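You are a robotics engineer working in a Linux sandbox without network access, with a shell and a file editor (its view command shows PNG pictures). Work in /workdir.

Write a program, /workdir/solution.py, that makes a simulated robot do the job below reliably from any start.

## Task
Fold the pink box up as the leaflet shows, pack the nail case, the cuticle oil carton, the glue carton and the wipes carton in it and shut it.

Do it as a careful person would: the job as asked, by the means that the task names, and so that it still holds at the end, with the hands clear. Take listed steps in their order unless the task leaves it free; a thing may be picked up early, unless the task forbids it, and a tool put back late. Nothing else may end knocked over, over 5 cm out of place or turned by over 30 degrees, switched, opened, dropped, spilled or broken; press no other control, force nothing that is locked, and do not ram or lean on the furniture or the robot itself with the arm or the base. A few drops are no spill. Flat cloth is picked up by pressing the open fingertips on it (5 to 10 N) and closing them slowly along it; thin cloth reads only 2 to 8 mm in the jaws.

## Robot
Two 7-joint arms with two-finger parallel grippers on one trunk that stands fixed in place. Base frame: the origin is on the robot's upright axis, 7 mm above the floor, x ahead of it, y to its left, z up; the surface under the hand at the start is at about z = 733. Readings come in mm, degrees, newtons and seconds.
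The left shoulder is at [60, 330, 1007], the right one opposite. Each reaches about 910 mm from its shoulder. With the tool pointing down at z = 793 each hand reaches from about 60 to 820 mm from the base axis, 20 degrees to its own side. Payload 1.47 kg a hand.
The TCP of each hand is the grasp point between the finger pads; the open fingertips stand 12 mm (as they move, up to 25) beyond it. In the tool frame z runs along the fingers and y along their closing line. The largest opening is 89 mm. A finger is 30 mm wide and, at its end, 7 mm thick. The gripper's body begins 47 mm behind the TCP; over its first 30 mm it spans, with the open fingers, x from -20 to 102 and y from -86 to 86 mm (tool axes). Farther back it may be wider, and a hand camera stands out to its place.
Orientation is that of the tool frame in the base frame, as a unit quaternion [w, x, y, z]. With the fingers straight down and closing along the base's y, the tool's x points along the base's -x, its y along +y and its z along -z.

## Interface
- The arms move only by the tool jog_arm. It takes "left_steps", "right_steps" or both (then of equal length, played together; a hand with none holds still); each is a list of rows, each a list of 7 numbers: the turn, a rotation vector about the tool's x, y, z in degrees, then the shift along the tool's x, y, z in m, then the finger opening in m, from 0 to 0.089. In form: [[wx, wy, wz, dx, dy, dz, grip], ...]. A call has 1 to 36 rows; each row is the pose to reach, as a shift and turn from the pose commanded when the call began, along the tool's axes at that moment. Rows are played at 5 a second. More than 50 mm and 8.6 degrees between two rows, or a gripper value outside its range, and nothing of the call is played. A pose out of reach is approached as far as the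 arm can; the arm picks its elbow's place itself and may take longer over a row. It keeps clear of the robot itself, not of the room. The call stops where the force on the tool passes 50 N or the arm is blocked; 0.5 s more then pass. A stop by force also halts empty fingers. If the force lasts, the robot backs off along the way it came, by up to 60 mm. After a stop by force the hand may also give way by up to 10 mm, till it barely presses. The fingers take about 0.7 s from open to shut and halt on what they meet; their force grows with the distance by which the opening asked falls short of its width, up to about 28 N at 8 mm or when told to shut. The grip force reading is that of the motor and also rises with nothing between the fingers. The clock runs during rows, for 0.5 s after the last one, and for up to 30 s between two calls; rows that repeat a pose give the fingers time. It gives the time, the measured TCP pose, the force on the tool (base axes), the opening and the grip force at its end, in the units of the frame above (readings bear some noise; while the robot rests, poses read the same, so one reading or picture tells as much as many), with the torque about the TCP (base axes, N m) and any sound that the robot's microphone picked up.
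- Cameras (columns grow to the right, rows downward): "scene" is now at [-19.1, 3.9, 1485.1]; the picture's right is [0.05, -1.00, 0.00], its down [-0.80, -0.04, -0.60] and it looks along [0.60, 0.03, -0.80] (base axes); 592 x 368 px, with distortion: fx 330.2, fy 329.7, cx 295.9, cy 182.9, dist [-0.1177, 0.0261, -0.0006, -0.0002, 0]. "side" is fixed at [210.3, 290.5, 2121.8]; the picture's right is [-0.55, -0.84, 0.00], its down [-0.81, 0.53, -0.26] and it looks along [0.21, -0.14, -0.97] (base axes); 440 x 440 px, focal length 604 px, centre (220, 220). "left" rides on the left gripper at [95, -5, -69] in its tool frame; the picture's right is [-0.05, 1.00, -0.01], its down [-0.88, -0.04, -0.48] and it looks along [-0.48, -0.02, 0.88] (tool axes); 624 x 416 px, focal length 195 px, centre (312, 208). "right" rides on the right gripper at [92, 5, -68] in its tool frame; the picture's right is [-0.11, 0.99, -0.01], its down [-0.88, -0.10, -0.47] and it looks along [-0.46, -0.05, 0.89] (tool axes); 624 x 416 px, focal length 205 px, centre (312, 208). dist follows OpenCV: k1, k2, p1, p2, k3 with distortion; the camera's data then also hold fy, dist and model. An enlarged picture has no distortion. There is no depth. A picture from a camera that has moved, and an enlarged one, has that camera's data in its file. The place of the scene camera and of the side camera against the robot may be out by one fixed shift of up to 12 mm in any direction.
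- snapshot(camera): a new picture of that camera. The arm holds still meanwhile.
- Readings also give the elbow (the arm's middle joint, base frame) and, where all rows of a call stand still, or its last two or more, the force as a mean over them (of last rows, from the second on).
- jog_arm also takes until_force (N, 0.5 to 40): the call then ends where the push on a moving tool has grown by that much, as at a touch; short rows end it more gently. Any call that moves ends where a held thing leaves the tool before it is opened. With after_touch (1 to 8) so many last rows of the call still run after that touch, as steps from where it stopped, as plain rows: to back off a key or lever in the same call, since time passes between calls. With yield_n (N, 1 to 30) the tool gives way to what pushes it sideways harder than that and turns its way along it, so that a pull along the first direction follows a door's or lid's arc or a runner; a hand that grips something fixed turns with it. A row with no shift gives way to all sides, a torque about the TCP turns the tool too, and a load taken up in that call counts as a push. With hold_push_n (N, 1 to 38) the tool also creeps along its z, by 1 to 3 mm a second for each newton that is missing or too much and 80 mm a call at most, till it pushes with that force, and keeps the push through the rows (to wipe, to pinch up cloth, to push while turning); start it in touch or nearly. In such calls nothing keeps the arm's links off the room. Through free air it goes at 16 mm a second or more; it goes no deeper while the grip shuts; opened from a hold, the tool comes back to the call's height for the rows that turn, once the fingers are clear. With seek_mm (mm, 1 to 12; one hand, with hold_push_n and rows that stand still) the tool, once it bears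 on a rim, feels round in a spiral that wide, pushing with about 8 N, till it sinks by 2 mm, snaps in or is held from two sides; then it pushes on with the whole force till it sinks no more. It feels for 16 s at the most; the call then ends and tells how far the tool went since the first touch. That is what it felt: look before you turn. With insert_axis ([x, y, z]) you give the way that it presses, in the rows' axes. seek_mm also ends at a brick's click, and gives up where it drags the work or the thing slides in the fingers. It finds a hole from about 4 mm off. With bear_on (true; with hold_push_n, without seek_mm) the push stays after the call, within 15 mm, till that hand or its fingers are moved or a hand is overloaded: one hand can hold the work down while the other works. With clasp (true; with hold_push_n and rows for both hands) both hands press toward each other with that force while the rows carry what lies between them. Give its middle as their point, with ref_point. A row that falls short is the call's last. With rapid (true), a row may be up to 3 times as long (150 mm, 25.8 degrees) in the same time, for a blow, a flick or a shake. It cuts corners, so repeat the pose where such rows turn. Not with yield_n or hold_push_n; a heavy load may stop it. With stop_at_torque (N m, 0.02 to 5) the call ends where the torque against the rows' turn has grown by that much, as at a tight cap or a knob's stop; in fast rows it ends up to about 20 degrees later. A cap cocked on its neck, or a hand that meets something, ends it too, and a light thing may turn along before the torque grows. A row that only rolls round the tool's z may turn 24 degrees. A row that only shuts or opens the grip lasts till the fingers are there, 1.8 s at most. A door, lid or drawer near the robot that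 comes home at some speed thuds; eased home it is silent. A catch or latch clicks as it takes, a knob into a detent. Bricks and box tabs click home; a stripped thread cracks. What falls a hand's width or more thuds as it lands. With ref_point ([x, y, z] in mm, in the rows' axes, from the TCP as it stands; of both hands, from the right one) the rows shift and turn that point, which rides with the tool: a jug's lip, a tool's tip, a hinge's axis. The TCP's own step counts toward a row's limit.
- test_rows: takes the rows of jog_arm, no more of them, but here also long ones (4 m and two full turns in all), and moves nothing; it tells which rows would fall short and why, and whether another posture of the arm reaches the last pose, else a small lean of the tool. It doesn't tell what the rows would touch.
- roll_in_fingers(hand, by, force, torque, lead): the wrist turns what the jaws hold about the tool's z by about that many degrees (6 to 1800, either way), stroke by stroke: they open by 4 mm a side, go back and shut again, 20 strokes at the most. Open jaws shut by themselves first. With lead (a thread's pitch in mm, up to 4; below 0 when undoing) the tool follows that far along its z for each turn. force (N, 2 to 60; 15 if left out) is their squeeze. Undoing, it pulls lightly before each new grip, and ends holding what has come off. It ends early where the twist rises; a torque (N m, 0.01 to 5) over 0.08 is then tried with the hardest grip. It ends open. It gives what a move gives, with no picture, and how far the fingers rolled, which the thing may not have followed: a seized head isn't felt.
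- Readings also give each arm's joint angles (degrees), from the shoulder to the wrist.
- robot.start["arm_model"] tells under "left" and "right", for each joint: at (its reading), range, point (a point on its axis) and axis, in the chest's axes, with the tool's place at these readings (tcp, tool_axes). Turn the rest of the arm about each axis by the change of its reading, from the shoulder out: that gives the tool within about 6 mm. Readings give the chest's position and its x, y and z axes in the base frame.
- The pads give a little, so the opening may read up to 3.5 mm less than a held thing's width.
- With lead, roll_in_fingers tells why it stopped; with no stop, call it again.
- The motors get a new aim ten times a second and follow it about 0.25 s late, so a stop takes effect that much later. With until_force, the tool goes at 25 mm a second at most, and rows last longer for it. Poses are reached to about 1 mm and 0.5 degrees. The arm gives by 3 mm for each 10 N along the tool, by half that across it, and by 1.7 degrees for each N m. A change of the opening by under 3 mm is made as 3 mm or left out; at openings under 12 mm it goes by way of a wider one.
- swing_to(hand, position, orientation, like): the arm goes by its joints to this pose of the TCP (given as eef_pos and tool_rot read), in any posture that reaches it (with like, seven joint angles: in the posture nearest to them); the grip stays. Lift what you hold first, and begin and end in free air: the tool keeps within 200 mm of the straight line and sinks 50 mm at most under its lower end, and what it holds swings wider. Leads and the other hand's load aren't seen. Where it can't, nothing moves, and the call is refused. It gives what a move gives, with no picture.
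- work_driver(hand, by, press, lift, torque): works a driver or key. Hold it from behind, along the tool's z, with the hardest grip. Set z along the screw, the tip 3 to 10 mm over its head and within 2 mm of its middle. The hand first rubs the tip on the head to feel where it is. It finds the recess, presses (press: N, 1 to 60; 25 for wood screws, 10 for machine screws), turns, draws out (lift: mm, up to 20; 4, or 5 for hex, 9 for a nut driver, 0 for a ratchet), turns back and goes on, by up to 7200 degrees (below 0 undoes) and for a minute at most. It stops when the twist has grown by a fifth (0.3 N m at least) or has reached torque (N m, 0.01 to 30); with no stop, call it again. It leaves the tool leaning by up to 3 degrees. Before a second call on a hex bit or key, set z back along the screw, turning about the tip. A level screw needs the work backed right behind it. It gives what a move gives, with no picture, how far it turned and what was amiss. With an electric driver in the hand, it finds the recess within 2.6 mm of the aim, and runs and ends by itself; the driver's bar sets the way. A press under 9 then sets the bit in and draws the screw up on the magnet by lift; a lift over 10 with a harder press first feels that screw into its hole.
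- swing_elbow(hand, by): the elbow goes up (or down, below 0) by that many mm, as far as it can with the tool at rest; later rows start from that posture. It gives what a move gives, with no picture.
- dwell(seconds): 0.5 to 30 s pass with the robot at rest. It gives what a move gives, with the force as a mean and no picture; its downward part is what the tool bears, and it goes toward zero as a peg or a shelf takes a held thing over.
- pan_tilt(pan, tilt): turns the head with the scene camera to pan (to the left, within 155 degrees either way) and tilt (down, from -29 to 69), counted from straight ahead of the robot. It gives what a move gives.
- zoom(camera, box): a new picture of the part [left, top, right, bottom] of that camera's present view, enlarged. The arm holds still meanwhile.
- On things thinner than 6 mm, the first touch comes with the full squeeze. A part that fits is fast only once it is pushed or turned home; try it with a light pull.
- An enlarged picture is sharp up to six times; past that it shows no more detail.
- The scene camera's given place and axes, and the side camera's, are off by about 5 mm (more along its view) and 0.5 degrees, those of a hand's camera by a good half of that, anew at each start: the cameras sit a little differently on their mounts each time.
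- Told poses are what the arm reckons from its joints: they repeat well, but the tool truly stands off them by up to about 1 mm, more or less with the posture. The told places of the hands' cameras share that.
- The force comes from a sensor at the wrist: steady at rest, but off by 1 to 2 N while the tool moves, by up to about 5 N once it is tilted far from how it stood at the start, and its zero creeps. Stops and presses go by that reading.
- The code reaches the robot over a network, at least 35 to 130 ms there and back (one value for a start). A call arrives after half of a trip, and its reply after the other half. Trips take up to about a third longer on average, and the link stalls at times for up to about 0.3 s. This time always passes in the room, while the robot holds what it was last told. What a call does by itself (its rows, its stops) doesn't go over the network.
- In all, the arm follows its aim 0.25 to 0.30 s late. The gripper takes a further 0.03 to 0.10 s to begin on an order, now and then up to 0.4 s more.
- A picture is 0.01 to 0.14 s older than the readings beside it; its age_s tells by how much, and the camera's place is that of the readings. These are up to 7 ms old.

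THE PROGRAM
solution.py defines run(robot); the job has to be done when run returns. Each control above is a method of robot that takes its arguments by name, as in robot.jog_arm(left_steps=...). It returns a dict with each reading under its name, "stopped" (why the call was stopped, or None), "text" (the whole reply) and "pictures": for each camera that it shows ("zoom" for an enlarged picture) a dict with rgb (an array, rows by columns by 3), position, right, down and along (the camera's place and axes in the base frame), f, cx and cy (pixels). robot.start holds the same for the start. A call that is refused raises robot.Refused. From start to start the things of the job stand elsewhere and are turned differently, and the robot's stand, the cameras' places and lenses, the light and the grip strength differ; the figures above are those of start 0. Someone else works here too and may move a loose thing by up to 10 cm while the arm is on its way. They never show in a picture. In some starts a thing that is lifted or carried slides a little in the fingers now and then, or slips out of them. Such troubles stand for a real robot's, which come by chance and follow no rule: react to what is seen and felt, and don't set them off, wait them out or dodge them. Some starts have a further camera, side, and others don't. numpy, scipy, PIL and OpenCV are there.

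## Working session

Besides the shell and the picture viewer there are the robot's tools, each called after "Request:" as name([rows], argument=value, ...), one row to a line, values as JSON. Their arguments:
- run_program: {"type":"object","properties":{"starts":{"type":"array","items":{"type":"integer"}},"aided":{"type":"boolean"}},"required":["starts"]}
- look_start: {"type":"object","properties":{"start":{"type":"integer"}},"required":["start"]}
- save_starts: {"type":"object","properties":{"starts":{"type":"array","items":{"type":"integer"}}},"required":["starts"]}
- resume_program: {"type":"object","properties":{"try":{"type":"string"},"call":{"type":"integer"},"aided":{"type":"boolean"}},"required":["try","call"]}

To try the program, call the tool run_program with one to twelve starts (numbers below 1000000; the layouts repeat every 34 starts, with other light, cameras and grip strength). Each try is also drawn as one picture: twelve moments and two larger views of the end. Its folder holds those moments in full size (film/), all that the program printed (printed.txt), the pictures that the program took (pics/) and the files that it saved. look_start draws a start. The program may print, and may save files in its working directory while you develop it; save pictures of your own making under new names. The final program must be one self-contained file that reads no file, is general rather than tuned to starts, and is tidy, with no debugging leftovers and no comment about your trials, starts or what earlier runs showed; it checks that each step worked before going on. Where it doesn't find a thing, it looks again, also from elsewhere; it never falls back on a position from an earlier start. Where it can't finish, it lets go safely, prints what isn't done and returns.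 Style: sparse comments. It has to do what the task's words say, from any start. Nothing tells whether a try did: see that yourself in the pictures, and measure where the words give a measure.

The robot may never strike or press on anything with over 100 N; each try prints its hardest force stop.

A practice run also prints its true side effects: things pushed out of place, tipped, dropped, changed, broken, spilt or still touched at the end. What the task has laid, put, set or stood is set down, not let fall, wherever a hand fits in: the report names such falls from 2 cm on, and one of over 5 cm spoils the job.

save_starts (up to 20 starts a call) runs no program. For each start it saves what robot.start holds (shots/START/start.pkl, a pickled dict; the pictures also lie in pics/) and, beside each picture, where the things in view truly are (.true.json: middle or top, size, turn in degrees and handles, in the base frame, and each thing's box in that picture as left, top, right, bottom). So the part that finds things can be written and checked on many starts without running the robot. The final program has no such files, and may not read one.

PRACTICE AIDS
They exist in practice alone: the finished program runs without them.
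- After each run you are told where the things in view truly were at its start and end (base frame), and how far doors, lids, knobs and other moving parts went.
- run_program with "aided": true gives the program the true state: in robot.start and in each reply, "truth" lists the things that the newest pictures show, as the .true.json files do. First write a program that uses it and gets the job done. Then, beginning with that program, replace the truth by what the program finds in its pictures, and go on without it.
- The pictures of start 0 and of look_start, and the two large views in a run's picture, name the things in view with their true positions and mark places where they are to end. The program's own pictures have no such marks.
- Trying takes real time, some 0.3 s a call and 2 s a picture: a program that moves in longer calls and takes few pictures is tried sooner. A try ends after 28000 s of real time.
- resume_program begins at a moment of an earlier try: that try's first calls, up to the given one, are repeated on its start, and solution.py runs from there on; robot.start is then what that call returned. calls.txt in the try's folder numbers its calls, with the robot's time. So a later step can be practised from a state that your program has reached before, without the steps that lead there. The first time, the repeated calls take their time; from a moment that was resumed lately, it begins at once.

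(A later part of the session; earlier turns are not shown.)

View /workdir/runs/085_start103/film.png

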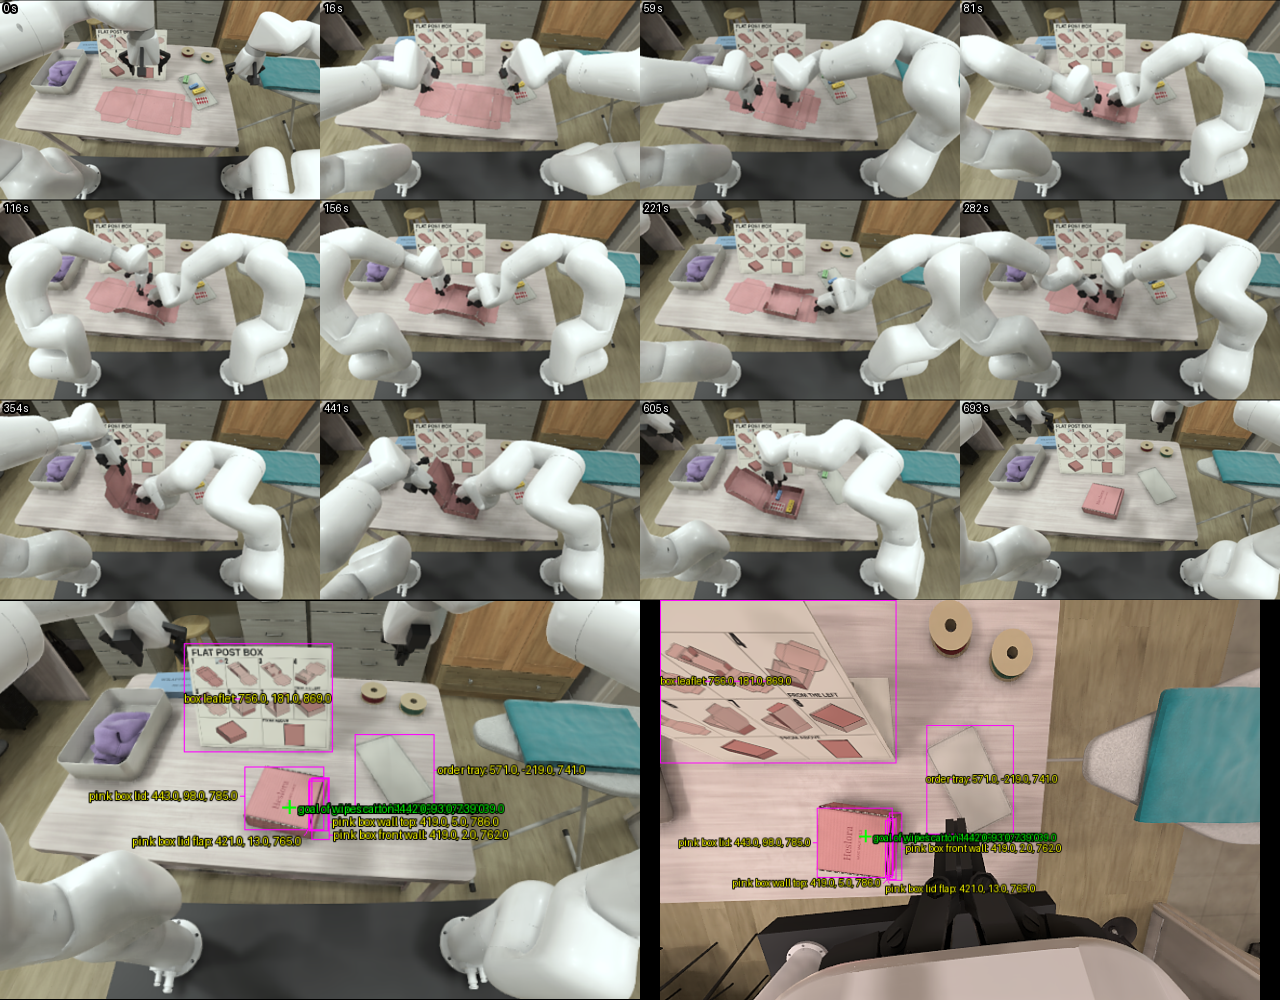

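View /workdir/dev/ends_085.png

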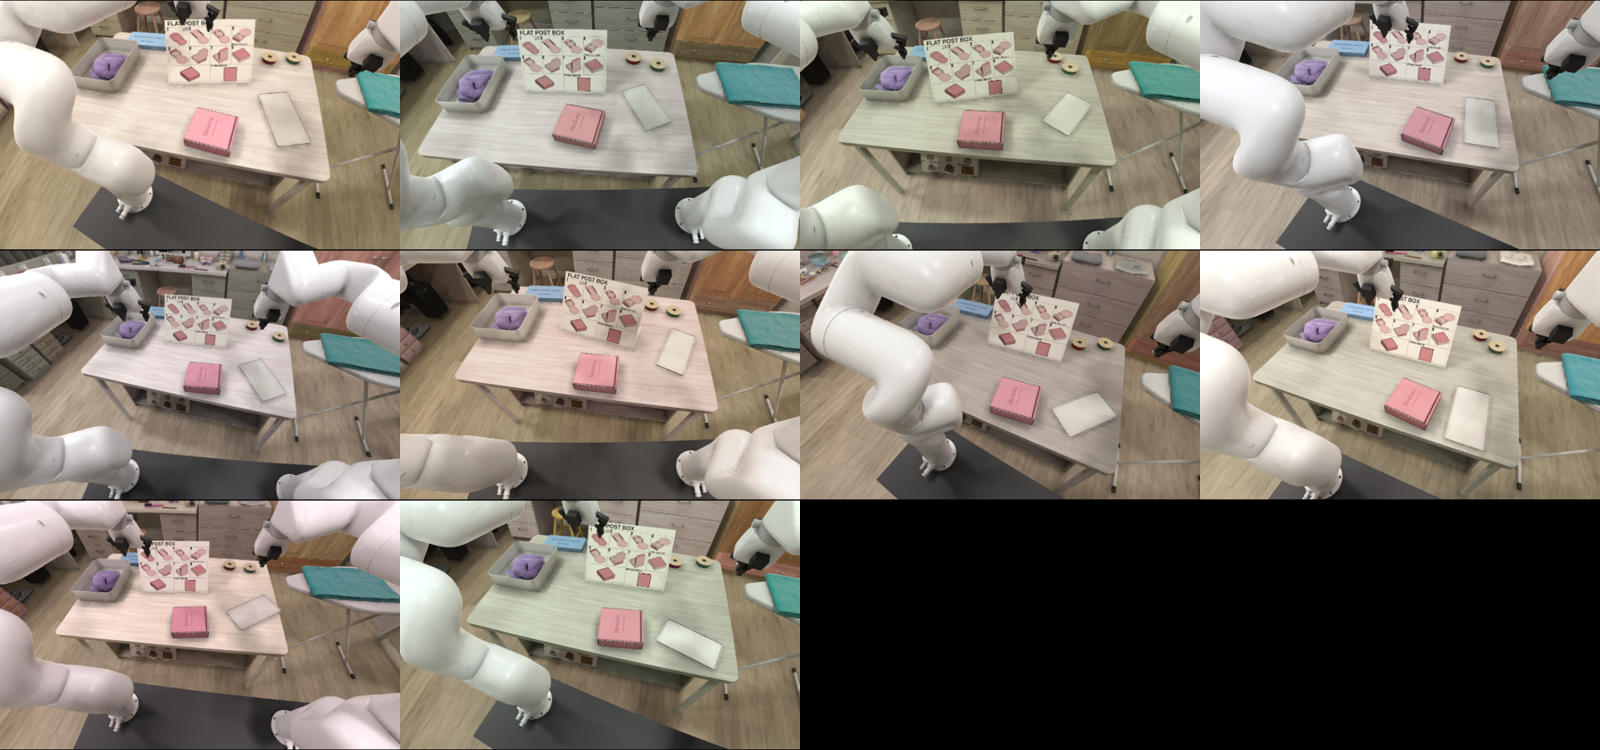

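```bash
cd /workdir && python3 -m py_compile solution.py && grep -nE "^(import|from) " solution.py; echo ---; grep -nE "open\(|\.save\(|imwrite|imread|pickle|truth|np\.load|json" solution.py; echo ---; grep -n "print(" solution.py; echo ---; grep -n "#" solution.py | head -60; echo; cmp solution.py runs/085_start101/solution.py && echo identical_to_tested
```

```text
6:import contextlib
7:import itertools
8:import re
10:import cv2
11:import numpy as np
12:from scipy import ndimage, optimize
13:from scipy.spatial.transform import Rotation
---
---
1728:                print('Trouble:', error)
1735:                print('Not done:', '; '.join(title for title, *_ in steps[done:]))
1737:        print('The box is folded, packed and shut.')
---
92:# ---------------------------------------------------------------- arms
370:# ---------------------------------------------------------------- the box
481:# ---------------------------------------------------------------- pictures
731:# ---------------------------------------------------------------- room to work
844:# ---------------------------------------------------------------- the items
927:# ---------------------------------------------------------------- folding
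1143:        # The crease keeps only about six tenths of the fold, and needs a few seconds to set.
1542:# ---------------------------------------------------------------- packing
1703:# ---------------------------------------------------------------- the job

identical_to_tested
```

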